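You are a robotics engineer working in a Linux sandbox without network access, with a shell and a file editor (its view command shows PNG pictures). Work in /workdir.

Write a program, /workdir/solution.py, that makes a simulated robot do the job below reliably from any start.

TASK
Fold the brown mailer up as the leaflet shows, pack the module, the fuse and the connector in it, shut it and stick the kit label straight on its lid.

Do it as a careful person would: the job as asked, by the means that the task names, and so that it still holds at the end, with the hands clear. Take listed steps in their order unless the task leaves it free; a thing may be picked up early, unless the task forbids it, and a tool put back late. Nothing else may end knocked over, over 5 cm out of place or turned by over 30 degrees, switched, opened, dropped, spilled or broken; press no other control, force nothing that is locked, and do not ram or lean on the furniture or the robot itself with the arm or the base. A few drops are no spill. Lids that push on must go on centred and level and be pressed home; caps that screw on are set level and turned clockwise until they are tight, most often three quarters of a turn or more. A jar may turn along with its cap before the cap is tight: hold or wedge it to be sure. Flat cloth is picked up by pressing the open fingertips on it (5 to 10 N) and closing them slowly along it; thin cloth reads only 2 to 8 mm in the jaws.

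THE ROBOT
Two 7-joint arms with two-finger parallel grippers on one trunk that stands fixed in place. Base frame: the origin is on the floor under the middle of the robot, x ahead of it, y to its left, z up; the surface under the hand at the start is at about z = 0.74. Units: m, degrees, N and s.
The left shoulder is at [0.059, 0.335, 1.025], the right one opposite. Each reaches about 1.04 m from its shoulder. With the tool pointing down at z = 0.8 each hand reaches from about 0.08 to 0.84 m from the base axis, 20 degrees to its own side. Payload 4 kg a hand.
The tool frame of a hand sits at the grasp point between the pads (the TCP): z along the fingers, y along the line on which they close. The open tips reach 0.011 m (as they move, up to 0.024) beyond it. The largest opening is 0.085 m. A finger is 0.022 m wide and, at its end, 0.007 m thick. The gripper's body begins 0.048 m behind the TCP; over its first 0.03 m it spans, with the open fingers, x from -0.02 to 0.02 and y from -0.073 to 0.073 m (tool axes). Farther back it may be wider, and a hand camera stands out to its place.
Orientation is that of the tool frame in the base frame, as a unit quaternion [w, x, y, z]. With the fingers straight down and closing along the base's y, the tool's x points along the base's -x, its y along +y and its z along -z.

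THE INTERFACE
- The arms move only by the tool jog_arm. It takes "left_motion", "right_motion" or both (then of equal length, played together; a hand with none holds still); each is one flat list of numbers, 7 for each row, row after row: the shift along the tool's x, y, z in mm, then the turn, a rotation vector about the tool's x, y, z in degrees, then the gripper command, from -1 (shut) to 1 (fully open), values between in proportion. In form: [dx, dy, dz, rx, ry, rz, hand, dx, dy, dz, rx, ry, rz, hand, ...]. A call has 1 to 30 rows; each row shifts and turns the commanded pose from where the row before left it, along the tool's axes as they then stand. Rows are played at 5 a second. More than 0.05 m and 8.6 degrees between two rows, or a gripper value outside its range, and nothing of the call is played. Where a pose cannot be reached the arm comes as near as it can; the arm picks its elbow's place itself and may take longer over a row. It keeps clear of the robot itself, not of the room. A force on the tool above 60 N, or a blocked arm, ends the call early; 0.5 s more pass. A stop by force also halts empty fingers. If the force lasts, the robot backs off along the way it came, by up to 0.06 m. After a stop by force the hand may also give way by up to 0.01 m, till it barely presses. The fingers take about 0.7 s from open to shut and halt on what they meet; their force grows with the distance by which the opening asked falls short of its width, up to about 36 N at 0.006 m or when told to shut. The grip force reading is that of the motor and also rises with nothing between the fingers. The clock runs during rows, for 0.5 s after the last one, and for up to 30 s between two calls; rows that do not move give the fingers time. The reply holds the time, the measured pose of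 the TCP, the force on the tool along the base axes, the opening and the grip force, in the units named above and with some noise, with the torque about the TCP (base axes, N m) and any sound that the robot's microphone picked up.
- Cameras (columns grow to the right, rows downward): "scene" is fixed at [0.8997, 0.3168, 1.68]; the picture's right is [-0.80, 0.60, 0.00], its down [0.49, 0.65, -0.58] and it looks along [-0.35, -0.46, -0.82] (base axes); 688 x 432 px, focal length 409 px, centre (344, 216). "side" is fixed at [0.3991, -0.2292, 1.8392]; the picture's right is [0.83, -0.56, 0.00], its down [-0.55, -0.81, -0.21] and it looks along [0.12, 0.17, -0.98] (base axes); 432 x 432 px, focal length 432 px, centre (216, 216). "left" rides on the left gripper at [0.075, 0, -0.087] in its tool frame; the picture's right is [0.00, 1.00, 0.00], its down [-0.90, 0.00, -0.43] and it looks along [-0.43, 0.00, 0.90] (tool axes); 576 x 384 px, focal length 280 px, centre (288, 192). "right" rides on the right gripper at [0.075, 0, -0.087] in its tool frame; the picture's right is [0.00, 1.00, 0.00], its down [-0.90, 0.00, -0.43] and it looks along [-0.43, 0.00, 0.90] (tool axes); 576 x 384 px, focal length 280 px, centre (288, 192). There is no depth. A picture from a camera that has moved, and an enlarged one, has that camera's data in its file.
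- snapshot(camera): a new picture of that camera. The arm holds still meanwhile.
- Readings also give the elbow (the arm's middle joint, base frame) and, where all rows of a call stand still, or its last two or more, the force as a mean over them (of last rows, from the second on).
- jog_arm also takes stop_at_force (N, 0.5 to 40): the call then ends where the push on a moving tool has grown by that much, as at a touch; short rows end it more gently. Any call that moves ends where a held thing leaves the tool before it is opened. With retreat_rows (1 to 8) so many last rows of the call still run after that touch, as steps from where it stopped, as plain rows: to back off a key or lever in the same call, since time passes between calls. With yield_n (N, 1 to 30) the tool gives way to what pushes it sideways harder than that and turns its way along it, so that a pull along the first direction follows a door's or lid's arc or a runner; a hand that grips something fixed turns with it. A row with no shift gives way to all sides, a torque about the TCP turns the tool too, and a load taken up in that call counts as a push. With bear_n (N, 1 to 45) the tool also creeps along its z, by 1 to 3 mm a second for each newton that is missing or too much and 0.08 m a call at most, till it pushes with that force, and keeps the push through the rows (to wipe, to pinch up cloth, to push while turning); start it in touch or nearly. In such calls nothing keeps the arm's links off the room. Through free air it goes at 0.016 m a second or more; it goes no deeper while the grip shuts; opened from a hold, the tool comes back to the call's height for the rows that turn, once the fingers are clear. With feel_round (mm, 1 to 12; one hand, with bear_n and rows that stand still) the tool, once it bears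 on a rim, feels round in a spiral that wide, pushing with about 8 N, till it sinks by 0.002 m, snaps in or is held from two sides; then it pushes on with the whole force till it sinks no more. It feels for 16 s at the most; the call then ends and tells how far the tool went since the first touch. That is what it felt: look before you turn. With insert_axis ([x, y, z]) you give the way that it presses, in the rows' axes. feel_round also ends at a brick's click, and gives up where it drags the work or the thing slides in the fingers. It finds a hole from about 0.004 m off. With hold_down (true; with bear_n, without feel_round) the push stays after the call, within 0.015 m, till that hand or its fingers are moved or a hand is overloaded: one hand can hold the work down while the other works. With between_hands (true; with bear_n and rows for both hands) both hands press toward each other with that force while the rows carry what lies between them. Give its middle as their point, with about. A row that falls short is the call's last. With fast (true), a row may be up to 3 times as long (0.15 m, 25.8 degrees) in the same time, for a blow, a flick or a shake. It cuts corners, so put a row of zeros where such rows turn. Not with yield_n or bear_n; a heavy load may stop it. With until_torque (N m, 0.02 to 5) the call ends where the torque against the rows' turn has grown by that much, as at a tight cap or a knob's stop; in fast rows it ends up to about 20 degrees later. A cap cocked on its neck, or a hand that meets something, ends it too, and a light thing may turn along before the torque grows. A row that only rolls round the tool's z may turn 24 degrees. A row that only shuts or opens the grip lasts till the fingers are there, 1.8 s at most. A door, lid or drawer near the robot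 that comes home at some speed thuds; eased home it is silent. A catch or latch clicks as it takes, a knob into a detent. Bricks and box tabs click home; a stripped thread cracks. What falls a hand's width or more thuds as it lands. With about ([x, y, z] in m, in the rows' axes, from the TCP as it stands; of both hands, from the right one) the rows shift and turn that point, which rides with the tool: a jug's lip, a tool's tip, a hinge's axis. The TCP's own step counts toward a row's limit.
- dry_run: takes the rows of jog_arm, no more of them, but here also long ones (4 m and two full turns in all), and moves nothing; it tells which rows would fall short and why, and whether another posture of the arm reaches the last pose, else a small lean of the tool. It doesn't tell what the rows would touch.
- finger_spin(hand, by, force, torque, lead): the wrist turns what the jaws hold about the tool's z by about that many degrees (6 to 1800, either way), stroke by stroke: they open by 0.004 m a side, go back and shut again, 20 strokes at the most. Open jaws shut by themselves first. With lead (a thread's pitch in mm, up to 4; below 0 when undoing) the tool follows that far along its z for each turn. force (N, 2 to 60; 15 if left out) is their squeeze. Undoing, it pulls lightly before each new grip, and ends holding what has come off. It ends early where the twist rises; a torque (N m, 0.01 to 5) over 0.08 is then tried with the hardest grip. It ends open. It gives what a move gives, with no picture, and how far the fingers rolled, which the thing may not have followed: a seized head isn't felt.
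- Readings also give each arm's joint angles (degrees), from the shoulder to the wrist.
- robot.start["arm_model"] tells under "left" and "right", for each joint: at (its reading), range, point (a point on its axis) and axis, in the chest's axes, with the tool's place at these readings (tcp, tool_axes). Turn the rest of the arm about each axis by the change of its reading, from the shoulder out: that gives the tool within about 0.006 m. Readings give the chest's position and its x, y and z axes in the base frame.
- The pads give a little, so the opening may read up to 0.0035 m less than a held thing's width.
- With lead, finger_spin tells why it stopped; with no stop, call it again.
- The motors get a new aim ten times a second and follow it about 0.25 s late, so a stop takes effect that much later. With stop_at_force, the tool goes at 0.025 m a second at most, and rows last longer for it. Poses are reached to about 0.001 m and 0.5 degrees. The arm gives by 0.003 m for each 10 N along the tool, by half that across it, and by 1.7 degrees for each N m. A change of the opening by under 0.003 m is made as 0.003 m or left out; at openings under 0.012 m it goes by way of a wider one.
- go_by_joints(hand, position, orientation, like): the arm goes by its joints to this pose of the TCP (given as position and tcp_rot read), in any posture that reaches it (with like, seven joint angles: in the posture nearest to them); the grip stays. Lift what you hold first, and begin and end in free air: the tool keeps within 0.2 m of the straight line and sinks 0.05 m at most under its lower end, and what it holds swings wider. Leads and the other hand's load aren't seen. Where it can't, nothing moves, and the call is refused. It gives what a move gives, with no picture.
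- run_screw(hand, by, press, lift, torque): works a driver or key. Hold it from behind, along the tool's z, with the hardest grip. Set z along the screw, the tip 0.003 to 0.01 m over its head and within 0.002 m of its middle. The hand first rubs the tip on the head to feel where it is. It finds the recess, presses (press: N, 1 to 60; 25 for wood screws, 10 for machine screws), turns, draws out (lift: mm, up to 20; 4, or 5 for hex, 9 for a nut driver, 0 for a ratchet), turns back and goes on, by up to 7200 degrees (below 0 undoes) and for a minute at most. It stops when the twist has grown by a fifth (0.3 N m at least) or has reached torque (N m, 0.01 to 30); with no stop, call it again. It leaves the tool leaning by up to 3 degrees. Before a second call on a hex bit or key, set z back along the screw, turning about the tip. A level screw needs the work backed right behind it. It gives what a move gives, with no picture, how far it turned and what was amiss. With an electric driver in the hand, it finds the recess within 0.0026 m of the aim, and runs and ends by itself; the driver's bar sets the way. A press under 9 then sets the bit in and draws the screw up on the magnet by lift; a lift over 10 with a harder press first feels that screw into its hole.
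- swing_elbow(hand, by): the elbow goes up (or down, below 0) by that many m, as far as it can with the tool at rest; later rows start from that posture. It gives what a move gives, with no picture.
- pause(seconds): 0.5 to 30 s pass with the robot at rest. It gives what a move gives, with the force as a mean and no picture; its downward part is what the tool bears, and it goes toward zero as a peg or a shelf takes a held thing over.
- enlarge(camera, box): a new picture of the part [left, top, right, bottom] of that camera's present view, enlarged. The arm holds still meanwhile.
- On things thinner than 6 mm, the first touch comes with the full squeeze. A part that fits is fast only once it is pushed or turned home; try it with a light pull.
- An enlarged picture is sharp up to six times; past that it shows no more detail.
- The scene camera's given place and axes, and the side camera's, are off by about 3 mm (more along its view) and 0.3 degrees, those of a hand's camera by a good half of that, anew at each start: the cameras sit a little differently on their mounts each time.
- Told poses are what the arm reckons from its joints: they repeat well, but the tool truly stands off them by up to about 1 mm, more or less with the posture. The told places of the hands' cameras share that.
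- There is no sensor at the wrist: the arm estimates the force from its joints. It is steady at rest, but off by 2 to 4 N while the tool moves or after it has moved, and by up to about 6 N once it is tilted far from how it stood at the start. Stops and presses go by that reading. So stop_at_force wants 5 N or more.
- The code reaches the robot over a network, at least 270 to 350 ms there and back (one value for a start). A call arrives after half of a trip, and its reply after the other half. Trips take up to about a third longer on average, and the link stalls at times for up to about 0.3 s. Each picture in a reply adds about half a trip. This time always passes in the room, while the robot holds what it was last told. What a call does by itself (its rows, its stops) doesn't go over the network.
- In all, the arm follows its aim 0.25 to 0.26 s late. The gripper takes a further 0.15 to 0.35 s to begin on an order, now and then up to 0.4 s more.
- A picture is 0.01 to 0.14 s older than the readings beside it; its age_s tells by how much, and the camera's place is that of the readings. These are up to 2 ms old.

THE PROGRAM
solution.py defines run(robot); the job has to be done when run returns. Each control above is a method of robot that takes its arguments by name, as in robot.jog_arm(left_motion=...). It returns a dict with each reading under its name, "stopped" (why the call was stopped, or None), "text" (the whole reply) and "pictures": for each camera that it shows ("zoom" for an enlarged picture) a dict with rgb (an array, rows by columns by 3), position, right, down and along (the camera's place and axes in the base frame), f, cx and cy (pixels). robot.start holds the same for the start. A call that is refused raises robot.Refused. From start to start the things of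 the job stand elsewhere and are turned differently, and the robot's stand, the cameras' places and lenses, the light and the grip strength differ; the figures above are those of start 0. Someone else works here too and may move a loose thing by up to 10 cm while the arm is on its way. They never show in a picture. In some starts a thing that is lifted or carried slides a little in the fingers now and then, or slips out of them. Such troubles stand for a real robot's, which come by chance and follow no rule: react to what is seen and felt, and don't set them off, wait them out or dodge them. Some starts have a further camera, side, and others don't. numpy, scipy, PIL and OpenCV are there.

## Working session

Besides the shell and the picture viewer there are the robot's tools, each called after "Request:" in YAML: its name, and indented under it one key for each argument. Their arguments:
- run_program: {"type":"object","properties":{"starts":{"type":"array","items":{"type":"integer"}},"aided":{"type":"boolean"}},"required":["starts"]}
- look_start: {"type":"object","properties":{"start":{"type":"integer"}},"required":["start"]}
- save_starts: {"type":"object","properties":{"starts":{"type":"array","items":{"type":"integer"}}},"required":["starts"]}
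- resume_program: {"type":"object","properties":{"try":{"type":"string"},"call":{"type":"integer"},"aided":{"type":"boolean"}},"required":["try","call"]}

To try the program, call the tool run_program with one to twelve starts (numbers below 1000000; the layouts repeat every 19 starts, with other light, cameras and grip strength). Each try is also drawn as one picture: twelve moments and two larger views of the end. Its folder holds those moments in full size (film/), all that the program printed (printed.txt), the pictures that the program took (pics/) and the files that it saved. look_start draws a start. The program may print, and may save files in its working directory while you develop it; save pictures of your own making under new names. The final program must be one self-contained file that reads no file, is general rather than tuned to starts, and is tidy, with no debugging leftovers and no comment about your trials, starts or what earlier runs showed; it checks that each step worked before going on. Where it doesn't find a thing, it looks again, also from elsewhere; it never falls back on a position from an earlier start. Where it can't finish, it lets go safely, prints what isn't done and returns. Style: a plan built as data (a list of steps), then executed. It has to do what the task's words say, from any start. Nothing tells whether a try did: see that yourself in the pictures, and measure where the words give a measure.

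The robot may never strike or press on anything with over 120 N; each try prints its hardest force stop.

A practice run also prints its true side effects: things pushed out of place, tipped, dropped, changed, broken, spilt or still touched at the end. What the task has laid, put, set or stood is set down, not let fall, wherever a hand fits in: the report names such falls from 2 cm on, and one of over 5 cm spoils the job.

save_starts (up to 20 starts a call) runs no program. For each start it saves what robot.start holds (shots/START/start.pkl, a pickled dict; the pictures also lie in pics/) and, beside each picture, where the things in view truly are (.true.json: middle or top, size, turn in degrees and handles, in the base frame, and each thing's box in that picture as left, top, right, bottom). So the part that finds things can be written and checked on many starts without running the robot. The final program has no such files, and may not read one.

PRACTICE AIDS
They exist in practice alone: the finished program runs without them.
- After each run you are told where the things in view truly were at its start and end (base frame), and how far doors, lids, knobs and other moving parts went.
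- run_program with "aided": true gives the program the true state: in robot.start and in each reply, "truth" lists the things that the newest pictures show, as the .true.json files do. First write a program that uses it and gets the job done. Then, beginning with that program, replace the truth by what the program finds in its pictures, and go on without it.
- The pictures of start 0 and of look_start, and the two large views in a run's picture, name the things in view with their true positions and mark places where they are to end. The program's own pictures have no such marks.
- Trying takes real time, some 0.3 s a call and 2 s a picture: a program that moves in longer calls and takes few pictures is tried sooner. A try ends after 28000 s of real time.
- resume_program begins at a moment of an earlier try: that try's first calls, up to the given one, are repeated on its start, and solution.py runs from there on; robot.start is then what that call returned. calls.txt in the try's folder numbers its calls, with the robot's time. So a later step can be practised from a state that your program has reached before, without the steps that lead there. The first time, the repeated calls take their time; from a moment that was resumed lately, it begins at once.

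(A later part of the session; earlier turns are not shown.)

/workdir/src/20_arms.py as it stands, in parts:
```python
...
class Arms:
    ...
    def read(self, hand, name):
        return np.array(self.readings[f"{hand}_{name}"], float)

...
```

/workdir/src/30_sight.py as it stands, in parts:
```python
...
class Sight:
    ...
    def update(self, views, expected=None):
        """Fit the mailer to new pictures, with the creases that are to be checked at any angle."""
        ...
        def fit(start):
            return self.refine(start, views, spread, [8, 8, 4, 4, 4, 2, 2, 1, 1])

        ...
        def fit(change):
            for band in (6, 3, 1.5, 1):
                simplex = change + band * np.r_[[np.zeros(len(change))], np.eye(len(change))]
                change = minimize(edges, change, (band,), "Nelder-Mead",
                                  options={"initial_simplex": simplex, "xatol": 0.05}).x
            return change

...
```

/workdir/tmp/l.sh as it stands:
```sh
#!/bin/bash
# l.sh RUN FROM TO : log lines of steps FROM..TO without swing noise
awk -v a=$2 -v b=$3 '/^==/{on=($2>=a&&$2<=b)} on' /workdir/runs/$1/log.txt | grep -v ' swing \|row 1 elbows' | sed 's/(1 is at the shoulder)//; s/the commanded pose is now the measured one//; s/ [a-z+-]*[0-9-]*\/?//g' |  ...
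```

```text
start 41: the program ran to its end; ended at 1307 s after 478 calls; force stops 0; side effects: none; picture: runs/085_start41/film.png
truly, at the start (base frame, m): brown mailer middle [0.531, -0.097, 0.741], turned -99.0 degrees; module middle [0.51, 0.223, 0.749], turned 53.0 degrees; brown mailer inside top [0.535, -0.097, 0.743], turned -99.0 degrees; fuse middle [0.58, 0.363, 0.75], turned 25.0 degrees; connector middle [0.666, 0.168, 0.751], turned 119.0 degrees; kit label middle [0.495, -0.454, 0.815], turned -119.0 degrees; brown mailer left inner wall middle [0.561, 0.085, 0.741], turned to 0.0 degrees (shut 90.0, open 0.0); brown mailer right wall top middle [0.507, -0.247, 0.741], turned to 0.0 degrees (shut 90.0, open 0.0); brown mailer right outer wall middle [0.512, -0.215, 0.741], turned to -0.0 degrees (shut 90.0, open 0.0); brown mailer right inner wall middle [0.502, -0.279, 0.741], turned to 0.0 degrees (shut 90.0, open 0.0); brown mailer right front ear middle [0.43, -0.194, 0.741], turned to -0.0 degrees (shut 90.0, open 0.0); brown mailer left wall top middle [0.556, 0.054, 0.741], turned to 0.0 degrees (shut 90.0, open 0.0); brown mailer right back ear middle [0.597, -0.221, 0.741], turned to 0.0 degrees (shut 90.0, open 0.0); brown mailer left outer wall middle [0.551, 0.022, 0.741], turned to -0.0 degrees (shut 90.0, open 0.0); brown mailer left front ear middle [0.466, 0.028, 0.741], turned to -0.0 degrees (shut 90.0, open 0.0); brown mailer front wall middle [0.447, -0.083, 0.741], turned to 0.0 degrees (shut 90.0, open 0.0)
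truly, at the end (base frame, m): brown mailer middle [0.519, -0.01, 0.741], turned 93.0 degrees; module middle [0.518, -0.013, 0.752], turned 2.0 degrees; brown mailer inside top [0.515, -0.011, 0.743], turned 93.0 degrees; fuse middle [0.517, -0.064, 0.753], turned 4.0 degrees; connector middle [0.514, 0.042, 0.754], turned -178.0 degrees; kit label middle [0.517, -0.011, 0.799], turned -87.0 degrees; label feeder middle [0.537, -0.477, 0.777], turned -119.0 degrees; brown mailer left wall top middle [0.523, -0.098, 0.799], turned to 91.2 degrees (shut 90.0, open 0.0); brown mailer left back ear middle [0.492, -0.099, 0.769], turned to 89.5 degrees (shut 90.0, open 0.0); brown mailer right wall top middle [0.515, 0.077, 0.799], turned to 93.6 degrees (shut 90.0, open 0.0); brown mailer left outer wall middle [0.523, -0.101, 0.771], turned to 89.5 degrees (shut 90.0, open 0.0); brown mailer left inner wall middle [0.523, -0.094, 0.771], turned to 88.1 degrees (shut 90.0, open 0.0); brown mailer left lid wing middle [0.522, -0.089, 0.776], turned to 93.6 degrees (shut 90.0, open 0.0); brown mailer right back ear middle [0.484, 0.076, 0.769], turned to 89.5 degrees (shut 90.0, open 0.0); brown mailer right outer wall middle [0.515, 0.081, 0.771], turned to 89.5 degrees (shut 90.0, open 0.0); brown mailer right inner wall middle [0.515, 0.073, 0.771], turned to 85.7 degrees (shut 90.0, open 0.0)
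truly, parts that move: brown mailer left inner wall turns from 90 (shut) to 0 (open) degrees: 0 at the start, 0 to 100 on the way, 88.1 at the end; brown mailer right wall top turns from 90 (shut) to 0 (open) degrees: 0 at the start, 0 to 98.7 on the way, 93.6 at the end; brown mailer right outer wall turns from 90 (shut) to 0 (open) degrees: -0 at the start, -0 to 90.5 on the way, 89.5 at the end; brown mailer right inner wall turns from 90 (shut) to 0 (open) degrees: 0 at the start, 0 to 99.9 on the way, 85.7 at the end; brown mailer right front ear turns from 90 (shut) to 0 (open) degrees: -0 at the start, -56.3 to 155.3 on the way, 89.5 at the end; brown mailer left wall top turns from 90 (shut) to 0 (open) degrees: 0 at the start, 0 to 97.9 on the way, 91.2 at the end; brown mailer right back ear turns from 90 (shut) to 0 (open) degrees: 0 at the start, -37.3 to 153.6 on the way, 89.5 at the end; brown mailer left outer wall turns from 90 (shut) to 0 (open) degrees: -0 at the start, -0 to 90.5 on the way, 89.5 at the end

start 27: the program ran to its end; ended at 1328 s after 499 calls; force stops 0; side effects: none; picture: runs/085_start27/film.png
truly, at the start (base frame, m): brown mailer middle [0.388, 0.01, 0.741], turned -60.0 degrees; module middle [0.631, 0.289, 0.749], turned -137.0 degrees; brown mailer inside top [0.391, 0.012, 0.743], turned -60.0 degrees; fuse middle [0.388, 0.283, 0.75], turned -173.0 degrees; connector middle [0.536, 0.253, 0.751], turned 180.0 degrees; kit label middle [0.518, -0.344, 0.815], turned -63.0 degrees; brown mailer left lid wing middle [0.486, 0.182, 0.741], turned to 0.0 degrees (shut 90.0, open 0.0); brown mailer right back ear middle [0.517, -0.046, 0.741], turned to 0.0 degrees (shut 90.0, open 0.0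); brown mailer right inner wall middle [0.479, -0.15, 0.741], turned to 0.0 degrees (shut 90.0, open 0.0); brown mailer right wall top middle [0.463, -0.122, 0.741], turned to 0.0 degrees (shut 90.0, open 0.0); brown mailer right outer wall middle [0.447, -0.094, 0.741], turned to -0.0 degrees (shut 90.0, open 0.0); brown mailer left back ear middle [0.406, 0.149, 0.741], turned to 0.0 degrees (shut 90.0, open 0.0); brown mailer right lid wing middle [0.586, 0.007, 0.741], turned to 0.0 degrees (shut 90.0, open 0.0); brown mailer lid middle [0.535, 0.094, 0.741], turned to -0.0 degrees (shut 90.0, open 0.0); brown mailer tuck flap middle [0.605, 0.134, 0.741], turned to -0.0 degrees (shut 90.0, open 0.0); brown mailer right front ear middle [0.37, -0.129, 0.741], turned to -0.0 degrees (shut 90.0, open 0.0)
truly, at the end (base frame, m): brown mailer middle [0.418, 0.022, 0.741], turned 90.0 degrees; module middle [0.419, 0.021, 0.752], turned 179.0 degrees; brown mailer inside top [0.414, 0.022, 0.743], turned 90.0 degrees; fuse middle [0.415, -0.033, 0.753], turned -179.0 degrees; connector middle [0.416, 0.076, 0.754], turned 179.0 degrees; kit label middle [0.418, 0.018, 0.799], turned -89.0 degrees; label feeder middle [0.561, -0.322, 0.777], turned -63.0 degrees; brown mailer right wall top middle [0.419, 0.11, 0.799], turned to 92.6 degrees (shut 90.0, open 0.0); brown mailer right outer wall middle [0.419, 0.113, 0.771], turned to 89.5 degrees (shut 90.0, open 0.0); brown mailer right back ear middle [0.388, 0.11, 0.769], turned to 89.5 degrees (shut 90.0, open 0.0); brown mailer right inner wall middle [0.419, 0.106, 0.771], turned to 86.7 degrees (shut 90.0, open 0.0); brown mailer right lid wing middle [0.418, 0.1, 0.776], turned to 93.0 degrees (shut 90.0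, open 0.0); brown mailer right front ear middle [0.451, 0.109, 0.769], turned to 89.5 degrees (shut 90.0, open 0.0); green plug middle [0.356, -0.638, 0.746], turned -90.0 degrees; brown mailer left wall top middle [0.417, -0.066, 0.799], turned to 92.5 degrees (shut 90.0, open 0.0); brown mailer left outer wall middle [0.417, -0.069, 0.771], turned to 89.5 degrees (shut 90.0, open 0.0)
truly, parts that move: brown mailer left lid wing turns from 90 (shut) to 0 (open) degrees: 0 at the start, -1.5 to 159.3 on the way, 94.9 at the end; brown mailer right back ear turns from 90 (shut) to 0 (open) degrees: 0 at the start, -41.7 to 156.3 on the way, 89.5 at the end; brown mailer right inner wall turns from 90 (shut) to 0 (open) degrees: 0 at the start, 0 to 109.7 on the way, 86.7 at the end; brown mailer right wall top turns from 90 (shut) to 0 (open) degrees: 0 at the start, 0 to 99 on the way, 92.6 at the end; brown mailer right outer wall turns from 90 (shut) to 0 (open) degrees: -0 at the start, -0 to 90.5 on the way, 89.5 at the end; brown mailer left back ear turns from 90 (shut) to 0 (open) degrees: 0 at the start, -41.7 to 159.4 on the way, 89.5 at the end; brown mailer right lid wing turns from 90 (shut) to 0 (open) degrees: 0 at the start, -6.2 to 156.2 on the way, 93 at the end; brown mailer lid turns from 90 (shut) to 0 (open) degrees: -0 at the start, -21.8 to 91.4 on the way, 91.3 at the end

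start 37: the program ran to its end; ended at 1238 s after 466 calls; force stops 0; side effects: none; picture: runs/085_start37/film.png
truly, at the start (base frame, m): brown mailer middle [0.615, 0.012, 0.741], turned 139.0 degrees; module middle [0.575, 0.318, 0.749], turned -40.0 degrees; brown mailer inside top [0.612, 0.009, 0.743], turned 139.0 degrees; fuse middle [0.722, 0.196, 0.75], turned -73.0 degrees; connector middle [0.454, 0.24, 0.751], turned 91.0 degrees; kit label middle [0.728, -0.336, 0.815], turned -80.0 degrees; brown mailer tuck flap middle [0.452, -0.177, 0.741], turned to -0.0 degrees (shut 90.0, open 0.0); brown mailer left lid wing middle [0.58, -0.183, 0.741], turned to 0.0 degrees (shut 90.0, open 0.0); brown mailer lid middle [0.504, -0.116, 0.741], turned to -0.0 degrees (shut 90.0, open 0.0); brown mailer back wall middle [0.559, -0.053, 0.741], turned to -0.0 degrees (shut 90.0, open 0.0); brown mailer left back ear middle [0.645, -0.125, 0.741], turned to 0.0 degrees (shut 90.0, open 0.0); brown mailer right lid wing middle [0.427, -0.051, 0.741], turned to 0.0 degrees (shut 90.0, open 0.0); brown mailer right back ear middle [0.475, 0.022, 0.741], turned to 0.0 degrees (shut 90.0, open 0.0); brown mailer left outer wall middle [0.706, -0.066, 0.741], turned to -0.0 degrees (shut 90.0, open 0.0); brown mailer left wall top middle [0.73, -0.087, 0.741], turned to 0.0 degrees (shut 90.0, open 0.0); brown mailer left inner wall middle [0.754, -0.108, 0.741], turned to 0.0 degrees (shut 90.0, open 0.0)
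truly, at the end (base frame, m): brown mailer middle [0.517, 0.006, 0.741], turned 90.0 degrees; module middle [0.515, 0.004, 0.752], turned -1.0 degrees; brown mailer inside top [0.513, 0.006, 0.743], turned 90.0 degrees; fuse middle [0.514, -0.048, 0.753], turned 0.0 degrees; connector middle [0.514, 0.059, 0.754], turned 178.0 degrees; kit label middle [0.515, 0.007, 0.799], turned -88.0 degrees; brown mailer right wall top middle [0.518, 0.094, 0.799], turned to 92.5 degrees (shut 90.0, open 0.0); brown mailer left wall top middle [0.517, -0.081, 0.8], turned to 89.0 degrees (shut 90.0, open 0.0); brown mailer right back ear middle [0.487, 0.094, 0.769], turned to 89.5 degrees (shut 90.0, open 0.0); brown mailer right outer wall middle [0.518, 0.097, 0.771], turned to 89.5 degrees (shut 90.0, open 0.0); brown mailer left back ear middle [0.486, -0.081, 0.769], turned to 89.5 degrees (shut 90.0, open 0.0); brown mailer right inner wall middle [0.518, 0.09, 0.771], turned to 86.8 degrees (shut 90.0, open 0.0); brown mailer right lid wing middle [0.517, 0.085, 0.776], turned to 92.1 degrees (shut 90.0, open 0.0); brown mailer left outer wall middle [0.517, -0.085, 0.771], turned to 89.5 degrees (shut 90.0, open 0.0); brown mailer left inner wall middle [0.517, -0.078, 0.771], turned to 90.3 degrees (shut 90.0, open 0.0); brown mailer left lid wing middle [0.517, -0.072, 0.776], turned to 92.4 degrees (shut 90.0, open 0.0)
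truly, parts that move: brown mailer tuck flap turns from 90 (shut) to 0 (open) degrees: -0 at the start, -0.7 to 118.6 on the way, 88.3 at the end; brown mailer left lid wing turns from 90 (shut) to 0 (open) degrees: 0 at the start, -1.5 to 155.3 on the way, 92.4 at the end; brown mailer lid turns from 90 (shut) to 0 (open) degrees: -0 at the start, -19.8 to 91.5 on the way, 91.3 at the end; brown mailer back wall turns from 90 (shut) to 0 (open) degrees: -0 at the start, -0 to 148.6 on the way, 91.1 at the end; brown mailer left back ear turns from 90 (shut) to 0 (open) degrees: 0 at the start, -35.2 to 155.6 on the way, 89.5 at the end; brown mailer right lid wing turns from 90 (shut) to 0 (open) degrees: 0 at the start, -6 to 155 on the way, 92.1 at the end; brown mailer right back ear turns from 90 (shut) to 0 (open) degrees: 0 at the start, -35.2 to 154.2 on the way, 89.5 at the end; brown mailer left outer wall turns from 90 (shut) to 0 (open) degrees: -0 at the start, -0 to 90.5 on the way, 89.5 at the end

start 20: the program ran to its end; ended at 1301 s after 502 calls; force stops 0; side effects: none; picture: runs/085_start20/film.png
truly, at the start (base frame, m): brown mailer middle [0.355, -0.033, 0.741], turned -64.0 degrees; module middle [0.281, 0.294, 0.749], turned -149.0 degrees; brown mailer inside top [0.359, -0.031, 0.743], turned -64.0 degrees; fuse middle [0.474, 0.431, 0.75], turned 64.0 degrees; connector middle [0.386, 0.253, 0.751], turned -72.0 degrees; kit label middle [0.311, -0.339, 0.815], turned -78.0 degrees; brown mailer left lid wing middle [0.463, 0.133, 0.741], turned to 0.0 degrees (shut 90.0, open 0.0); brown mailer right back ear middle [0.481, -0.096, 0.741], turned to 0.0 degrees (shut 90.0, open 0.0); brown mailer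 right outer wall middle [0.409, -0.141, 0.741], turned to -0.0 degrees (shut 90.0, open 0.0); brown mailer back wall middle [0.432, 0.005, 0.741], turned to -0.0 degrees (shut 90.0, open 0.0); brown mailer right wall top middle [0.423, -0.17, 0.741], turned to 0.0 degrees (shut 90.0, open 0.0); brown mailer right lid wing middle [0.553, -0.047, 0.741], turned to 0.0 degrees (shut 90.0, open 0.0); brown mailer left back ear middle [0.381, 0.105, 0.741], turned to 0.0 degrees (shut 90.0, open 0.0); brown mailer right inner wall middle [0.437, -0.198, 0.741], turned to 0.0 degrees (shut 90.0, open 0.0); brown mailer lid middle [0.507, 0.042, 0.741], turned to -0.0 degrees (shut 90.0, open 0.0); brown mailer right front ear middle [0.33, -0.171, 0.741], turned to -0.0 degrees (shut 90.0, open 0.0)
truly, at the end (base frame, m): brown mailer middle [0.478, 0.011, 0.741], turned 90.0 degrees; module middle [0.478, 0.008, 0.752], turned -179.0 degrees; brown mailer inside top [0.474, 0.011, 0.743], turned 90.0 degrees; fuse middle [0.474, -0.043, 0.753], turned 0.0 degrees; connector middle [0.48, 0.063, 0.754], turned -1.0 degrees; kit label middle [0.481, 0.006, 0.799], turned -90.0 degrees; label feeder middle [0.358, -0.329, 0.777], turned -78.0 degrees; brown mailer right wall top middle [0.478, 0.099, 0.799], turned to 92.4 degrees (shut 90.0, open 0.0); brown mailer right back ear middle [0.447, 0.099, 0.769], turned to 89.5 degrees (shut 90.0, open 0.0); green plug middle [0.306, -0.638, 0.746], turned -90.0 degrees; brown mailer right outer wall middle [0.478, 0.102, 0.771], turned to 89.5 degrees (shut 90.0, open 0.0); brown mailer left wall top middle [0.478, -0.077, 0.799], turned to 92.3 degrees (shut 90.0, open 0.0); brown mailer right inner wall middle [0.478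, 0.095, 0.771], turned to 86.9 degrees (shut 90.0, open 0.0); brown mailer right lid wing middle [0.477, 0.089, 0.776], turned to 93.5 degrees (shut 90.0, open 0.0); brown mailer right front ear middle [0.51, 0.099, 0.769], turned to 89.5 degrees (shut 90.0, open 0.0); brown mailer left back ear middle [0.447, -0.077, 0.769], turned to 89.5 degrees (shut 90.0, open 0.0)
truly, parts that move: brown mailer left lid wing turns from 90 (shut) to 0 (open) degrees: 0 at the start, -1.5 to 154.5 on the way, 91.7 at the end; brown mailer right back ear turns from 90 (shut) to 0 (open) degrees: 0 at the start, -39 to 154.2 on the way, 89.5 at the end; brown mailer right outer wall turns from 90 (shut) to 0 (open) degrees: -0 at the start, -0 to 90.5 on the way, 89.5 at the end; brown mailer back wall turns from 90 (shut) to 0 (open) degrees: -0 at the start, -0 to 149.5 on the way, 91.1 at the end; brown mailer right wall top turns from 90 (shut) to 0 (open) degrees: 0 at the start, 0 to 97.4 on the way, 92.4 at the end; brown mailer right lid wing turns from 90 (shut) to 0 (open) degrees: 0 at the start, -6.1 to 157.6 on the way, 93.5 at the end; brown mailer left back ear turns from 90 (shut) to 0 (open) degrees: 0 at the start, -39 to 157.7 on the way, 89.5 at the end; brown mailer right inner wall turns from 90 (shut) to 0 (open) degrees: 0 at the start, 0 to 99.8 on the way, 86.9 at the end
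13 trouble: the fuse isn't in the fingers

start 21: the program ran to its end; ended at 1411 s after 535 calls; force stops 0; side effects: none; picture: runs/085_start21/film.png
truly, at the start (base frame, m): brown mailer middle [0.5, -0.209, 0.741], turned -83.0 degrees; module middle [0.655, 0.1, 0.749], turned -85.0 degrees; brown mailer inside top [0.504, -0.209, 0.743], turned -83.0 degrees; fuse middle [0.736, 0.082, 0.75], turned -93.0 degrees; connector middle [0.541, 0.092, 0.751], turned 179.0 degrees; kit label middle [0.569, -0.433, 0.815], turned -128.0 degrees; brown mailer right inner wall middle [0.522, -0.392, 0.741], turned to 0.0 degrees (shut 90.0, open 0.0); brown mailer right wall top middle [0.518, -0.361, 0.741], turned to 0.0 degrees (shut 90.0, open 0.0); label feeder middle [0.606, -0.463, 0.777], turned -128.0 degrees; brown mailer right outer wall middle [0.514, -0.328, 0.741], turned to -0.0 degrees (shut 90.0, open 0.0); brown mailer right front ear middle [0.43, -0.331, 0.741], turned to -0.0 degrees (shut 90.0, open 0.0); brown mailer right back ear middle [0.597, -0.311, 0.741], turned to 0.0 degrees (shut 90.0, open 0.0); brown mailer front wall middle [0.416, -0.219, 0.741], turned to 0.0 degrees (shut 90.0, open 0.0); brown mailer back wall middle [0.585, -0.199, 0.741], turned to -0.0 degrees (shut 90.0, open 0.0); brown mailer right lid wing middle [0.681, -0.29, 0.741], turned to 0.0 degrees (shut 90.0, open 0.0); brown mailer lid middle [0.669, -0.19, 0.741], turned to -0.0 degrees (shut 90.0, open 0.0)
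truly, at the end (base frame, m): brown mailer middle [0.49, -0.032, 0.741], turned 93.0 degrees; module middle [0.488, -0.034, 0.752], turned 3.0 degrees; brown mailer inside top [0.486, -0.033, 0.743], turned 93.0 degrees; fuse middle [0.491, -0.085, 0.753], turned 3.0 degrees; connector middle [0.484, 0.021, 0.754], turned -178.0 degrees; kit label middle [0.486, -0.033, 0.799], turned -86.0 degrees; label feeder middle [0.606, -0.463, 0.777], turned -128.0 degrees; brown mailer left wall top middle [0.495, -0.12, 0.799], turned to 92.4 degrees (shut 90.0, open 0.0); brown mailer left back ear middle [0.464, -0.121, 0.769], turned to 89.5 degrees (shut 90.0, open 0.0); brown mailer left outer wall middle [0.495, -0.123, 0.771], turned to 89.5 degrees (shut 90.0, open 0.0); brown mailer left lid wing middle [0.494, -0.111, 0.776], turned to 92.2 degrees (shut 90.0, open 0.0); brown mailer left inner wall middle [0.495, -0.116, 0.771], turned to 86.9 degrees (shut 90.0, open 0.0); brown mailer left front ear middle [0.527, -0.118, 0.769], turned to 89.5 degrees (shut 90.0, open 0.0); brown mailer right wall top middle [0.486, 0.055, 0.799], turned to 92.5 degrees (shut 90.0, open 0.0); brown mailer right back ear middle [0.455, 0.054, 0.769], turned to 89.5 degrees (shut 90.0, open 0.0); brown mailer right outer wall middle [0.486, 0.059, 0.771], turned to 89.5 degrees (shut 90.0, open 0.0)
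truly, parts that move: brown mailer right inner wall turns from 90 (shut) to 0 (open) degrees: 0 at the start, 0 to 109.7 on the way, 86.8 at the end; brown mailer right wall top turns from 90 (shut) to 0 (open) degrees: 0 at the start, 0 to 98.2 on the way, 92.5 at the end; brown mailer right outer wall turns from 90 (shut) to 0 (open) degrees: -0 at the start, -0 to 90.5 on the way, 89.5 at the end; brown mailer right front ear turns from 90 (shut) to 0 (open) degrees: -0 at the start, -39.3 to 153.9 on the way, 89.5 at the end; brown mailer right back ear turns from 90 (shut) to 0 (open) degrees: 0 at the start, -36.3 to 153.4 on the way, 89.5 at the end; brown mailer front wall turns from 90 (shut) to 0 (open) degrees: 0 at the start, 0 to 149.6 on the way, 89.3 at the end; brown mailer back wall turns from 90 (shut) to 0 (open) degrees: -0 at the start, -0 to 148.8 on the way, 91.1 at the end; brown mailer right lid wing turns from 90 (shut) to 0 (open) degrees: 0 at the start, -6 to 158.6 on the way, 91.5 at the end
12 trouble: the module isn't in the fingers

start 23: the program ran to its end; ended at 1380 s after 512 calls; force stops 0; side effects: none; picture: runs/085_start23/film.png
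truly, at the start (base frame, m): brown mailer middle [0.448, 0.055, 0.741], turned -71.0 degrees; module middle [0.611, 0.402, 0.749], turned 122.0 degrees; brown mailer inside top [0.452, 0.056, 0.743], turned -71.0 degrees; fuse middle [0.457, 0.342, 0.75], turned 18.0 degrees; connector middle [0.365, 0.367, 0.751], turned -89.0 degrees; kit label middle [0.461, -0.242, 0.815], turned -92.0 degrees; brown mailer right outer wall middle [0.488, -0.058, 0.741], turned to -0.0 degrees (shut 90.0, open 0.0); brown mailer right wall top middle [0.499, -0.089, 0.741], turned to 0.0 degrees (shut 90.0, open 0.0); brown mailer right front ear middle [0.406, -0.079, 0.741], turned to -0.0 degrees (shut 90.0, open 0.0); brown mailer right inner wall middle [0.509, -0.119, 0.741], turned to 0.0 degrees (shut 90.0, open 0.0); brown mailer right back ear middle [0.565, -0.023, 0.741], turned to 0.0 degrees (shut 90.0, open 0.0); brown mailer front wall middle [0.368, 0.027, 0.741], turned to 0.0 degrees (shut 90.0, open 0.0); label feeder middle [0.509, -0.244, 0.777], turned -92.0 degrees; brown mailer back wall middle [0.529, 0.084, 0.741], turned to -0.0 degrees (shut 90.0, open 0.0); brown mailer right lid wing middle [0.642, 0.017, 0.741], turned to 0.0 degrees (shut 90.0, open 0.0); brown mailer lid middle [0.608, 0.111, 0.741], turned to -0.0 degrees (shut 90.0, open 0.0)
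truly, at the end (base frame, m): brown mailer middle [0.385, 0.115, 0.741], turned 89.0 degrees; module middle [0.384, 0.113, 0.752], turned 179.0 degrees; brown mailer inside top [0.381, 0.115, 0.743], turned 89.0 degrees; fuse middle [0.38, 0.063, 0.753], turned 1.0 degrees; connector middle [0.382, 0.168, 0.754], turned 178.0 degrees; kit label middle [0.382, 0.113, 0.799], turned -90.0 degrees; brown mailer right wall top middle [0.385, 0.203, 0.799], turned to 93.8 degrees (shut 90.0, open 0.0); brown mailer right outer wall middle [0.385, 0.206, 0.771], turned to 89.5 degrees (shut 90.0, open 0.0); brown mailer right lid wing middle [0.385, 0.193, 0.776], turned to 94.6 degrees (shut 90.0, open 0.0); brown mailer right inner wall middle [0.385, 0.199, 0.771], turned to 85.5 degrees (shut 90.0, open 0.0); brown mailer right front ear middle [0.417, 0.203, 0.77], turned to 89.5 degrees (shut 90.0, open 0.0); label feeder middle [0.509, -0.244, 0.777], turned -92.0 degrees; brown mailer lid middle [0.384, 0.115, 0.797], turned to 91.2 degrees (shut 90.0, open 0.0); brown mailer back wall middle [0.329, 0.116, 0.771], turned to 91.2 degrees (shut 90.0, open 0.0); brown mailer front wall middle [0.442, 0.115, 0.77], turned to 89.2 degrees (shut 90.0, open 0.0); brown mailer tuck flap middle [0.438, 0.115, 0.769], turned to 88.3 degrees (shut 90.0, open 0.0)
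truly, parts that move: brown mailer right outer wall turns from 90 (shut) to 0 (open) degrees: -0 at the start, -0 to 90.5 on the way, 89.5 at the end; brown mailer right wall top turns from 90 (shut) to 0 (open) degrees: 0 at the start, 0 to 99 on the way, 93.8 at the end; brown mailer right front ear turns from 90 (shut) to 0 (open) degrees: -0 at the start, -50.6 to 152.9 on the way, 89.5 at the end; brown mailer right inner wall turns from 90 (shut) to 0 (open) degrees: 0 at the start, 0 to 98.2 on the way, 85.5 at the end; brown mailer right back ear turns from 90 (shut) to 0 (open) degrees: 0 at the start, -39.4 to 157.5 on the way, 89.5 at the end; brown mailer front wall turns from 90 (shut) to 0 (open) degrees: 0 at the start, 0 to 152.6 on the way, 89.2 at the end; brown mailer back wall turns from 90 (shut) to 0 (open) degrees: -0 at the start, -0 to 149.6 on the way, 91.2 at the end; brown mailer right lid wing turns from 90 (shut) to 0 (open) degrees: 0 at the start, -6.1 to 159.3 on the way, 94.6 at the end
1 trouble: the connector isn't in the fingers

start 26: the program ran to its end; ended at 1231 s after 472 calls; force stops 0; side effects: none; picture: runs/085_start26/film.png
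truly, at the start (base frame, m): brown mailer middle [0.47, 0.029, 0.741], turned 61.0 degrees; module middle [0.402, 0.503, 0.749], turned 127.0 degrees; brown mailer inside top [0.466, 0.031, 0.743], turned 61.0 degrees; fuse middle [0.306, 0.344, 0.75], turned 171.0 degrees; connector middle [0.614, 0.29, 0.751], turned -180.0 degrees; kit label middle [0.525, -0.259, 0.815], turned -78.0 degrees; brown mailer left front ear middle [0.488, -0.11, 0.741], turned to -0.0 degrees (shut 90.0, open 0.0); brown mailer front wall middle [0.544, -0.013, 0.741], turned to 0.0 degrees (shut 90.0, open 0.0); label feeder middle [0.572, -0.25, 0.777], turned -78.0 degrees; brown mailer left outer wall middle [0.411, -0.076, 0.741], turned to -0.0 degrees (shut 90.0, open 0.0); brown mailer left wall top middle [0.395, -0.104, 0.741], turned to 0.0 degrees (shut 90.0, open 0.0); leaflet middle [0.762, 0.001, 0.873], turned -88.0 degrees; brown mailer left inner wall middle [0.379, -0.131, 0.741], turned to 0.0 degrees (shut 90.0, open 0.0); brown mailer right front ear middle [0.598, 0.086, 0.741], turned to -0.0 degrees (shut 90.0, open 0.0); brown mailer left back ear middle [0.341, -0.028, 0.741], turned to 0.0 degrees (shut 90.0, open 0.0); brown mailer back wall middle [0.395, 0.071, 0.741], turned to -0.0 degrees (shut 90.0, open 0.0)
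truly, at the end (base frame, m): brown mailer middle [0.41, 0.086, 0.741], turned 89.0 degrees; module middle [0.409, 0.084, 0.752], turned 179.0 degrees; brown mailer inside top [0.406, 0.087, 0.743], turned 89.0 degrees; fuse middle [0.407, 0.032, 0.753], turned 180.0 degrees; connector middle [0.408, 0.138, 0.754], turned 178.0 degrees; kit label middle [0.41, 0.084, 0.799], turned -91.0 degrees; brown mailer right wall top middle [0.412, 0.174, 0.799], turned to 93.2 degrees (shut 90.0, open 0.0); brown mailer right outer wall middle [0.412, 0.177, 0.771], turned to 89.5 degrees (shut 90.0, open 0.0); brown mailer right back ear middle [0.381, 0.175, 0.769], turned to 89.5 degrees (shut 90.0, open 0.0); brown mailer right lid wing middle [0.412, 0.165, 0.776], turned to 92.8 degrees (shut 90.0, open 0.0); brown mailer right inner wall middle [0.412, 0.17, 0.771], turned to 86.1 degrees (shut 90.0, open 0.0); brown mailer right front ear middle [0.444, 0.173, 0.769], turned to 89.5 degrees (shut 90.0, open 0.0); label feeder middle [0.572, -0.25, 0.777], turned -78.0 degrees; green plug middle [0.306, -0.588, 0.746], turned -90.0 degrees; green lead middle [0.449, -0.61, 0.743]; brown mailer lid middle [0.41, 0.086, 0.797], turned to 91.3 degrees (shut 90.0, open 0.0)
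truly, parts that move: brown mailer left front ear turns from 90 (shut) to 0 (open) degrees: -0 at the start, -48.4 to 151 on the way, 89.5 at the end; brown mailer front wall turns from 90 (shut) to 0 (open) degrees: 0 at the start, 0 to 152 on the way, 89.3 at the end; brown mailer left outer wall turns from 90 (shut) to 0 (open) degrees: -0 at the start, -0 to 90.5 on the way, 89.5 at the end; brown mailer left wall top turns from 90 (shut) to 0 (open) degrees: 0 at the start, 0 to 98.8 on the way, 92.4 at the end; brown mailer left inner wall turns from 90 (shut) to 0 (open) degrees: 0 at the start, 0 to 110.3 on the way, 86.9 at the end; brown mailer right front ear turns from 90 (shut) to 0 (open) degrees: -0 at the start, -48.4 to 153.7 on the way, 89.5 at the end; brown mailer left back ear turns from 90 (shut) to 0 (open) degrees: 0 at the start, -41.2 to 157.9 on the way, 89.5 at the end; brown mailer back wall turns from 90 (shut) to 0 (open) degrees: -0 at the start, -0 to 150 on the way, 91.1 at the end

start 29: the program ran to its end; ended at 1342 s after 494 calls; force stops 0; side effects: none; picture: runs/085_start29/film.png
truly, at the start (base frame, m): brown mailer middle [0.593, -0.166, 0.741], turned 120.0 degrees; module middle [0.619, 0.118, 0.749], turned 65.0 degrees; brown mailer inside top [0.59, -0.168, 0.743], turned 120.0 degrees; fuse middle [0.727, 0.053, 0.75], turned -110.0 degrees; connector middle [0.491, 0.142, 0.751], turned -94.0 degrees; kit label middle [0.512, -0.43, 0.815], turned -110.0 degrees; label feeder middle [0.557, -0.446, 0.777], turned -110.0 degrees; brown mailer left lid wing middle [0.497, -0.339, 0.741], turned to 0.0 degrees (shut 90.0, open 0.0); brown mailer left back ear middle [0.577, -0.305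, 0.741], turned to 0.0 degrees (shut 90.0, open 0.0); brown mailer right inner wall middle [0.5, -0.007, 0.741], turned to 0.0 degrees (shut 90.0, open 0.0); brown mailer lid middle [0.447, -0.251, 0.741], turned to -0.0 degrees (shut 90.0, open 0.0); brown mailer right wall top middle [0.516, -0.034, 0.741], turned to 0.0 degrees (shut 90.0, open 0.0); brown mailer back wall middle [0.519, -0.209, 0.741], turned to -0.0 degrees (shut 90.0, open 0.0); brown mailer tuck flap middle [0.377, -0.292, 0.741], turned to -0.0 degrees (shut 90.0, open 0.0); brown mailer left outer wall middle [0.654, -0.27, 0.741], turned to -0.0 degrees (shut 90.0, open 0.0); brown mailer left wall top middle [0.67, -0.298, 0.741], turned to 0.0 degrees (shut 90.0, open 0.0)
truly, at the end (base frame, m): brown mailer middle [0.458, -0.045, 0.741], turned 89.0 degrees; module middle [0.454, -0.047, 0.752], turned -1.0 degrees; brown mailer inside top [0.454, -0.045, 0.743], turned 89.0 degrees; fuse middle [0.454, -0.099, 0.753], turned 180.0 degrees; connector middle [0.461, 0.008, 0.754], turned -2.0 degrees; kit label middle [0.456, -0.048, 0.799], turned -90.0 degrees; label feeder middle [0.557, -0.446, 0.777], turned -110.0 degrees; brown mailer left wall top middle [0.456, -0.133, 0.799], turned to 92.5 degrees (shut 90.0, open 0.0); brown mailer left back ear middle [0.425, -0.133, 0.769], turned to 89.5 degrees (shut 90.0, open 0.0); brown mailer left outer wall middle [0.456, -0.136, 0.771], turned to 89.5 degrees (shut 90.0, open 0.0); brown mailer left lid wing middle [0.456, -0.124, 0.776], turned to 92.2 degrees (shut 90.0, open 0.0); brown mailer left inner wall middle [0.456, -0.129, 0.771], turned to 86.8 degrees (shut 90.0, open 0.0); brown mailer left front ear middle [0.488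, -0.134, 0.769], turned to 89.5 degrees (shut 90.0, open 0.0); brown mailer right wall top middle [0.459, 0.042, 0.799], turned to 92.2 degrees (shut 90.0, open 0.0); brown mailer lid middle [0.457, -0.045, 0.797], turned to 91.3 degrees (shut 90.0, open 0.0); brown mailer back wall middle [0.402, -0.045, 0.771], turned to 91.1 degrees (shut 90.0, open 0.0)
truly, parts that move: brown mailer left lid wing turns from 90 (shut) to 0 (open) degrees: 0 at the start, -1.5 to 154.8 on the way, 92.2 at the end; brown mailer left back ear turns from 90 (shut) to 0 (open) degrees: 0 at the start, -31.3 to 158.5 on the way, 89.5 at the end; brown mailer right inner wall turns from 90 (shut) to 0 (open) degrees: 0 at the start, 0 to 109.4 on the way, 87.1 at the end; brown mailer lid turns from 90 (shut) to 0 (open) degrees: -0 at the start, -17.3 to 91.5 on the way, 91.3 at the end; brown mailer right wall top turns from 90 (shut) to 0 (open) degrees: 0 at the start, -0.1 to 98.6 on the way, 92.2 at the end; brown mailer back wall turns from 90 (shut) to 0 (open) degrees: -0 at the start, -0 to 147.7 on the way, 91.1 at the end; brown mailer tuck flap turns from 90 (shut) to 0 (open) degrees: -0 at the start, -0.3 to 102.5 on the way, 88.2 at the end; brown mailer left outer wall turns from 90 (shut) to 0 (open) degrees: -0 at the start, -0 to 90.5 on the way, 89.5 at the end

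start 30: the program ran to its end; ended at 1253 s after 476 calls; force stops 0; side effects: none; picture: runs/085_start30/film.png
truly, at the start (base frame, m): brown mailer middle [0.647, -0.022, 0.741], turned 68.0 degrees; module middle [0.704, 0.374, 0.749], turned -46.0 degrees; brown mailer inside top [0.643, -0.021, 0.743], turned 68.0 degrees; fuse middle [0.455, 0.186, 0.75], turned -14.0 degrees; connector middle [0.565, 0.336, 0.751], turned 176.0 degrees; kit label middle [0.421, -0.346, 0.815], turned -105.0 degrees; brown mailer left lid wing middle [0.452, -0.053, 0.741], turned to 0.0 degrees (shut 90.0, open 0.0); brown mailer left back ear middle [0.527, -0.096, 0.741], turned to 0.0 degrees (shut 90.0, open 0.0); brown mailer right lid wing middle [0.526, 0.134, 0.741], turned to 0.0 degrees (shut 90.0, open 0.0); brown mailer left inner wall middle [0.579, -0.193, 0.741], turned to 0.0 degrees (shut 90.0, open 0.0); label feeder middle [0.468, -0.358, 0.777], turned -105.0 degrees; brown mailer left wall top middle [0.591, -0.164, 0.741], turned to 0.0 degrees (shut 90.0, open 0.0); brown mailer left outer wall middle [0.603, -0.134, 0.741], turned to -0.0 degrees (shut 90.0, open 0.0); brown mailer lid middle [0.49, 0.04, 0.741], turned to -0.0 degrees (shut 90.0, open 0.0); brown mailer right back ear middle [0.611, 0.113, 0.741], turned to 0.0 degrees (shut 90.0, open 0.0); brown mailer tuck flap middle [0.415, 0.07, 0.741], turned to -0.0 degrees (shut 90.0, open 0.0)
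truly, at the end (base frame, m): brown mailer middle [0.528, 0.052, 0.741], turned 90.0 degrees; module middle [0.525, 0.05, 0.752], turned -1.0 degrees; brown mailer inside top [0.524, 0.052, 0.743], turned 90.0 degrees; fuse middle [0.524, -0.002, 0.753], turned 0.0 degrees; connector middle [0.525, 0.104, 0.754], turned 178.0 degrees; kit label middle [0.526, 0.05, 0.799], turned -89.0 degrees; label feeder middle [0.467, -0.358, 0.777], turned -105.0 degrees; brown mailer right wall top middle [0.528, 0.14, 0.8], turned to 90.0 degrees (shut 90.0, open 0.0); brown mailer right back ear middle [0.497, 0.14, 0.769], turned to 89.5 degrees (shut 90.0, open 0.0); brown mailer right outer wall middle [0.528, 0.143, 0.771], turned to 89.5 degrees (shut 90.0, open 0.0); brown mailer right lid wing middle [0.528, 0.131, 0.776], turned to 91.4 degrees (shut 90.0, open 0.0); brown mailer right inner wall middle [0.528, 0.136, 0.771], turned to 89.3 degrees (shut 90.0, open 0.0); brown mailer right front ear middle [0.56, 0.139, 0.77], turned to 89.5 degrees (shut 90.0, open 0.0); green plug middle [0.456, -0.688, 0.746], turned -90.0 degrees; brown mailer back wall middle [0.472, 0.052, 0.771], turned to 91.2 degrees (shut 90.0, open 0.0); brown mailer lid middle [0.527, 0.052, 0.797], turned to 91.2 degrees (shut 90.0, open 0.0)
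truly, parts that move: brown mailer left lid wing turns from 90 (shut) to 0 (open) degrees: 0 at the start, -1.5 to 155.4 on the way, 92.2 at the end; brown mailer left back ear turns from 90 (shut) to 0 (open) degrees: 0 at the start, -37.4 to 157.3 on the way, 89.5 at the end; brown mailer right lid wing turns from 90 (shut) to 0 (open) degrees: 0 at the start, -6.3 to 156.5 on the way, 91.4 at the end; brown mailer left inner wall turns from 90 (shut) to 0 (open) degrees: 0 at the start, 0 to 99.1 on the way, 87.7 at the end; brown mailer left wall top turns from 90 (shut) to 0 (open) degrees: 0 at the start, 0 to 98.6 on the way, 91.6 at the end; brown mailer left outer wall turns from 90 (shut) to 0 (open) degrees: -0 at the start, -0 to 90.6 on the way, 89.5 at the end; brown mailer lid turns from 90 (shut) to 0 (open) degrees: -0 at the start, -20.5 to 91.5 on the way, 91.2 at the end; brown mailer right back ear turns from 90 (shut) to 0 (open) degrees: 0 at the start, -37.4 to 154.2 on the way, 89.5 at the end
```

```bash
cd /workdir && cat > tmp/endcheck.py <<'E'
import pickle,glob,re,sys,numpy as np
for run in sorted(glob.glob(f'/workdir/runs/{sys.argv[1]}_start*')):
    T={}
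    for n in sorted(int(re.findall(r'fit(\d+)',f)[0]) for f in glob.glob(run+'/fit*.pkl')):
        T.update(pickle.load(open(f'{run}/fit{n}.pkl','rb'))[4])
    cr={k[13:]:v['now'] for k,v in T.items() if 'now' in v and k.startswith('brown')}
    bad={k:round(v) for k,v in cr.items() if abs(v-90)>6.5}
    m=T['brown mailer']; l=T['kit label']; d=1000*(np.array(l['centre'])-m['centre'])
    log=open(run+'/log.txt').read()
    print(run[-11:],len(cr),'bad',bad,'label',d.round().tolist(),round((l['yaw']-m['yaw'])%360-180,1),'clicks',log.count('click'),'troubles',re.findall(r'TROUBLE (.*?) \[',log),'stops',[s for s in re.findall(r'STOP (.*)',log) if 'left the tool' not in s],'short',log.count('short by'),'trunk',log.count('NEAR trunk'),'end' if '== end' in log else 'UNFINISHED')
E
python3 tmp/endcheck.py 085; tmp/l.sh 085_start35 4 11 170
```

```text
085_start20 16 bad {} label [3.0, -5.0, 58.0] 0.0 clicks 4 troubles ["the fuse isn't in the fingers"] stops [] short 0 trunk 0 end
085_start21 16 bad {} label [-4.0, -1.0, 58.0] 1.0 clicks 4 troubles ["the module isn't in the fingers"] stops [] short 3 trunk 0 end
085_start23 16 bad {} label [-3.0, -2.0, 58.0] 1.0 clicks 4 troubles ["the connector isn't in the fingers"] stops [] short 0 trunk 0 end
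085_start26 16 bad {} label [0.0, -2.0, 58.0] 0.0 clicks 4 troubles [] stops [] short 0 trunk 0 end
085_start27 16 bad {} label [0.0, -4.0, 58.0] 1.0 clicks 4 troubles [] stops [] short 0 trunk 0 end
085_start28 16 bad {} label [-3.0, 3.0, 58.0] 2.0 clicks 4 troubles [] stops [] short 0 trunk 0 end
085_start29 16 bad {} label [-2.0, -3.0, 58.0] 1.0 clicks 4 troubles [] stops [] short 0 trunk 0 end
085_start30 16 bad {} label [-2.0, -2.0, 58.0] 1.0 clicks 4 troubles [] stops [] short 0 trunk 0 end
085_start34 16 bad {} label [-3.0, -1.0, 58.0] 2.0 clicks 4 troubles [] stops [] short 0 trunk 0 end
085_start35 16 bad {'right front ear': -69} label [-1.0, 3.0, 58.0] 1.0 clicks 4 troubles [] stops [] short 0 trunk 0 end
085_start37 16 bad {} label [-2.0, 1.0, 58.0] 2.0 clicks 4 troubles [] stops [] short 0 trunk 0 end
085_start41 16 bad {} label [-2.0, -1.0, 58.0] 0.0 clicks 4 troubles [] stops [] short 0 trunk 0 end
== 4 raise the front wall #80 t=230 [14, 28, 144] [19, -35, 142]
  #83 l (424,5,359) err -0.4 -0.7 -0.4 mis 8 B87/87
  #89 r (426,6,358) err 1.7 -0.0 -0.5 mis 0 B87/86
  #108 lr (426,5,359) err 1.4 -0.7 -0.2 mis 4 B85/86 F93/93
== 5 turn the lid towards the robot #108 t=305 [14, 28, 143] [19, -35, 143]
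  #111 lr (426,5,359) err 1.4 -0.5 -0.1 mis 5 B85/86
  #114 l (424,4,359) err -0.6 -1.9 0.1 mis 2 B85/86
  #126 lr (458,38,450) err 2.1 0.0 -0.0 mis 10 B81/?
== 6 fold in the first two ears #126 t=351 [16, 28, 143] [23, -34, 141]
  #129 r (459,39,450) err 3.4 1.3 -0.1 mis 3 B81/82
  #135 l (460,38,449) err 0.7 -1.1 -0.7 mis 6 B81/82
  #158 l (461,39,450) err -0.1 -0.2 -0.4 mis 7 fe+90/-37 B76/76
== 7 fold in the other two ears #160 t=449 [17, 27, 143] [28, -23, 137]
  #164 l (461,38,450) err 1.0 -0.8 -0.0 mis 2 B75/76
  #170 r (463,39,450) err 1.4 1.5 0.4 mis 3 B75/76
  #192 r (465,39,450) err 1.8 0.6 0.2 mis 0 fe-90/92 B76/76
== 8 raise the first side wall #194 t=541 [22, 19, 139] [26, -36, 140]
  #197 l (464,36,450) err 0.7 -1.2 0.1 mis 2 B76/76
  #203 r (465,37,450) err 1.3 -0.1 0.4 mis 0 B76/76
  #210 r (466,36,451) err 0.8 0.5 0.5 mis 0 B91/88
  #217 NEAR arms 133
  #218 NEAR arms 133
  #221 r (466,37,450) err 1.8 0.7 0.5 mis 0 B86/85
== 9 raise the other side wall #223 t=625 [22, 19, 139] [22, -31, 141]
  #226 r (466,37,450) err 1.8 1.5 0.2 mis 6 B86/?
  #232 l (467,36,450) err 0.5 -1.3 0.0 mis 3 B86/84
  #239 l (467,36,450) err 0.2 -1.1 0.1 mis 3 B90/88
  #246 NEAR arms 134
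  #247 NEAR arms 134
  #250 l (466,33,450) err 0.4 -2.6 -0.4 mis 3 B85/84
== 10 roll in the first side wall #252 t=713 [17, 26, 142] [27, -21, 137]
  #255 r (466,36,450) err 1.5 1.3 0.0 mis 7 B86/?
  #261 l (466,33,449) err 0.4 -2.6 -0.9 mis 3 B85/84
  #268 l (468,34,449) err -0.3 -2.6 -0.6 mis 4 B92/88
  #276 heard click, click
  #279 l (468,35,450) err -0.5 -1.1 0.1 mis 4 i+90/86 B91/88
== 11 roll in the other side wall #281 t=799 [17, 24, 142] [27, -20, 137]
  #285 l (466,33,450) err -0.1 -2.5 0.2 mis 3 L1/1
  #291 r (469,35,451) err 0.5 1.1 -0.1 mis 0 L1/1
  #299 heard click, click
  #301 r (470,36,451) err 0.9 1.8 0.7 mis 0 L2/1
```

```bash
cd /workdir && cat > tmp/ears.py <<'E'
import pickle,glob,re,sys,numpy as np
for run in sorted(glob.glob(f'/workdir/runs/{sys.argv[1]}_start*')):
    log=open(run+'/log.txt').read()
    steps={int(m[1]):int(m[2]) for m in re.finditer(r'== (\d+) .*?#(\d+)',log)}
    if 6 not in steps: continue
    T={}
    for n in sorted(int(re.findall(r'fit(\d+)',f)[0]) for f in glob.glob(run+'/fit*.pkl')):
        if n<=steps[6]+10: T.update(pickle.load(open(f'{run}/fit{n}.pkl','rb'))[4])
    side=pickle.load(open(run+'/state6.pkl','rb'))['side']
    print(run[-11:],side,[round(T['brown mailer '+k]['now']) for k in ('right front ear','left front ear','right back ear','left back ear','front wall','back wall')],end=' | ')
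E
python3 tmp/ears.py 0[78][579]; sed -n '/== 6/,/== 7/p' runs/085_start35/log.txt | cut -c1-150; ls runs/085_start35/pics | grep png | sed -n 28,40p
```

```text
/075_start0 -1 [-29, -29, -19, -19, 90, 81] | /075_start1 -1 [-33, -33, -18, -18, 90, 80] | /075_start3 1 [-22, -23, -20, -20, 90, 81] | /075_start4 -1 [-14, -14, -18, -18, 90, 80] | /075_start5 -1 [-27, -27, -20, -20, 90, 81] | /075_start6 -1 [-27, -27, -19, -19, 90, 81] | /077_start1 -1 [-30, -30, -19, -19, 90, 80] | 077_start10 1 [-31, -31, -20, -20, 90, 81] | 077_start11 -1 [-26, -26, -18, -18, 90, 81] | 077_start16 -1 [-30, -30, -18, -18, 90, 80] | 077_start17 1 [-28, -28, -19, -19, 90, 81] | 077_start18 1 [-20, -20, -20, -20, 90, 82] | /077_start2 -1 [-29, -29, -20, -20, 90, 82] | /077_start3 1 [-26, -26, -20, -20, 90, 83] | /077_start4 -1 [-17, -17, -18, -18, 90, 81] | /077_start7 -1 [-32, -32, -16, -16, 90, 81] | /077_start8 -1 [-27, -27, -18, -18, 90, 82] | /077_start9 1 [-29, -29, -19, -19, 90, 80] | 079_start13 -1 [-32, -32, -18, -18, 90, 81] | 079_start14 -1 [-27, -27, -19, -19, 90, 81] | 079_start15 -1 [-28, -28, -21, -21, 90, 81] | 079_start16 -1 [-29, -29, -18, -18, 90, 81] | 079_start19 1 [-17, -17, -19, -19, 90, 82] | 079_start24 -1 [-31, -31, -18, -18, 90, 81] | 079_start25 -1 [-32, -32, -20, -20, 90, 81] | 079_start31 -1 [-29, -29, -18, -18, 90, 80] | /079_start9 1 [-26, -26, -19, -19, 90, 81] | 085_start20 -1 [-24, -24, -19, -19, 90, 81] | 085_start21 -1 [-18, -18, -18, -18, 90, 81] | 085_start23 -1 [-25, -25, -20, -20, 90, 82] | 085_start26 -1 [-23, -23, -21, -21, 90, 82] | 085_start27 -1 [-25, -25, -21, -21, 90, 82] | 085_start28 1 [-31, -31, -18, -18, 90, 81] | 085_start29 1 [-28, -28, -15, -15, 89, 80] | 085_start30 -1 [-31, -31, -18, -18, 90, 81] | 085_start34 -1 [-34, -34, -18, -18, 88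, 82] | 085_start35 -1 [-34, -34, -19, -19, 90, 82] | 085_start37 1 [-32, -32, -17, -17, 90, 82] | 085_start41 1 [-28, -28, -18, -18, 90, 82] | == 6 fold in the first two ears #126 t=351 [16, 28, 143] [23, -34, 141]
  #129 r (459,39,450) err 3.4 1.3 -0.1 mis 3 B81/82
  #135 l (460,38,449) err 0.7 -1.1 -0.7 mis 6 B81/82
  #147 swing left [25, 28, 139]
  #147 left hand o row 1 elbows [0.2531, 0.2761, 1.3949] [0.3471, -0.189, 1.298] at [0.5604, 0.2989, 1.0304] [0.518, -0.015, 0.7874]
  #158 l (461,39,450) err -0.1 -0.2 -0.4 mis 7 be+90/? fe+90/-37 B76/76
== 7 fold in the other two ears #160 t=449 [17, 27, 143] [28, -23, 137]
139_right.png
141_left.png
142_right.png
146_left.png
158_left.png
159_right.png
163_right.png
169_left.png
195_left.png
202_left.png
208_right.png
233_right.png
238_left.png
```

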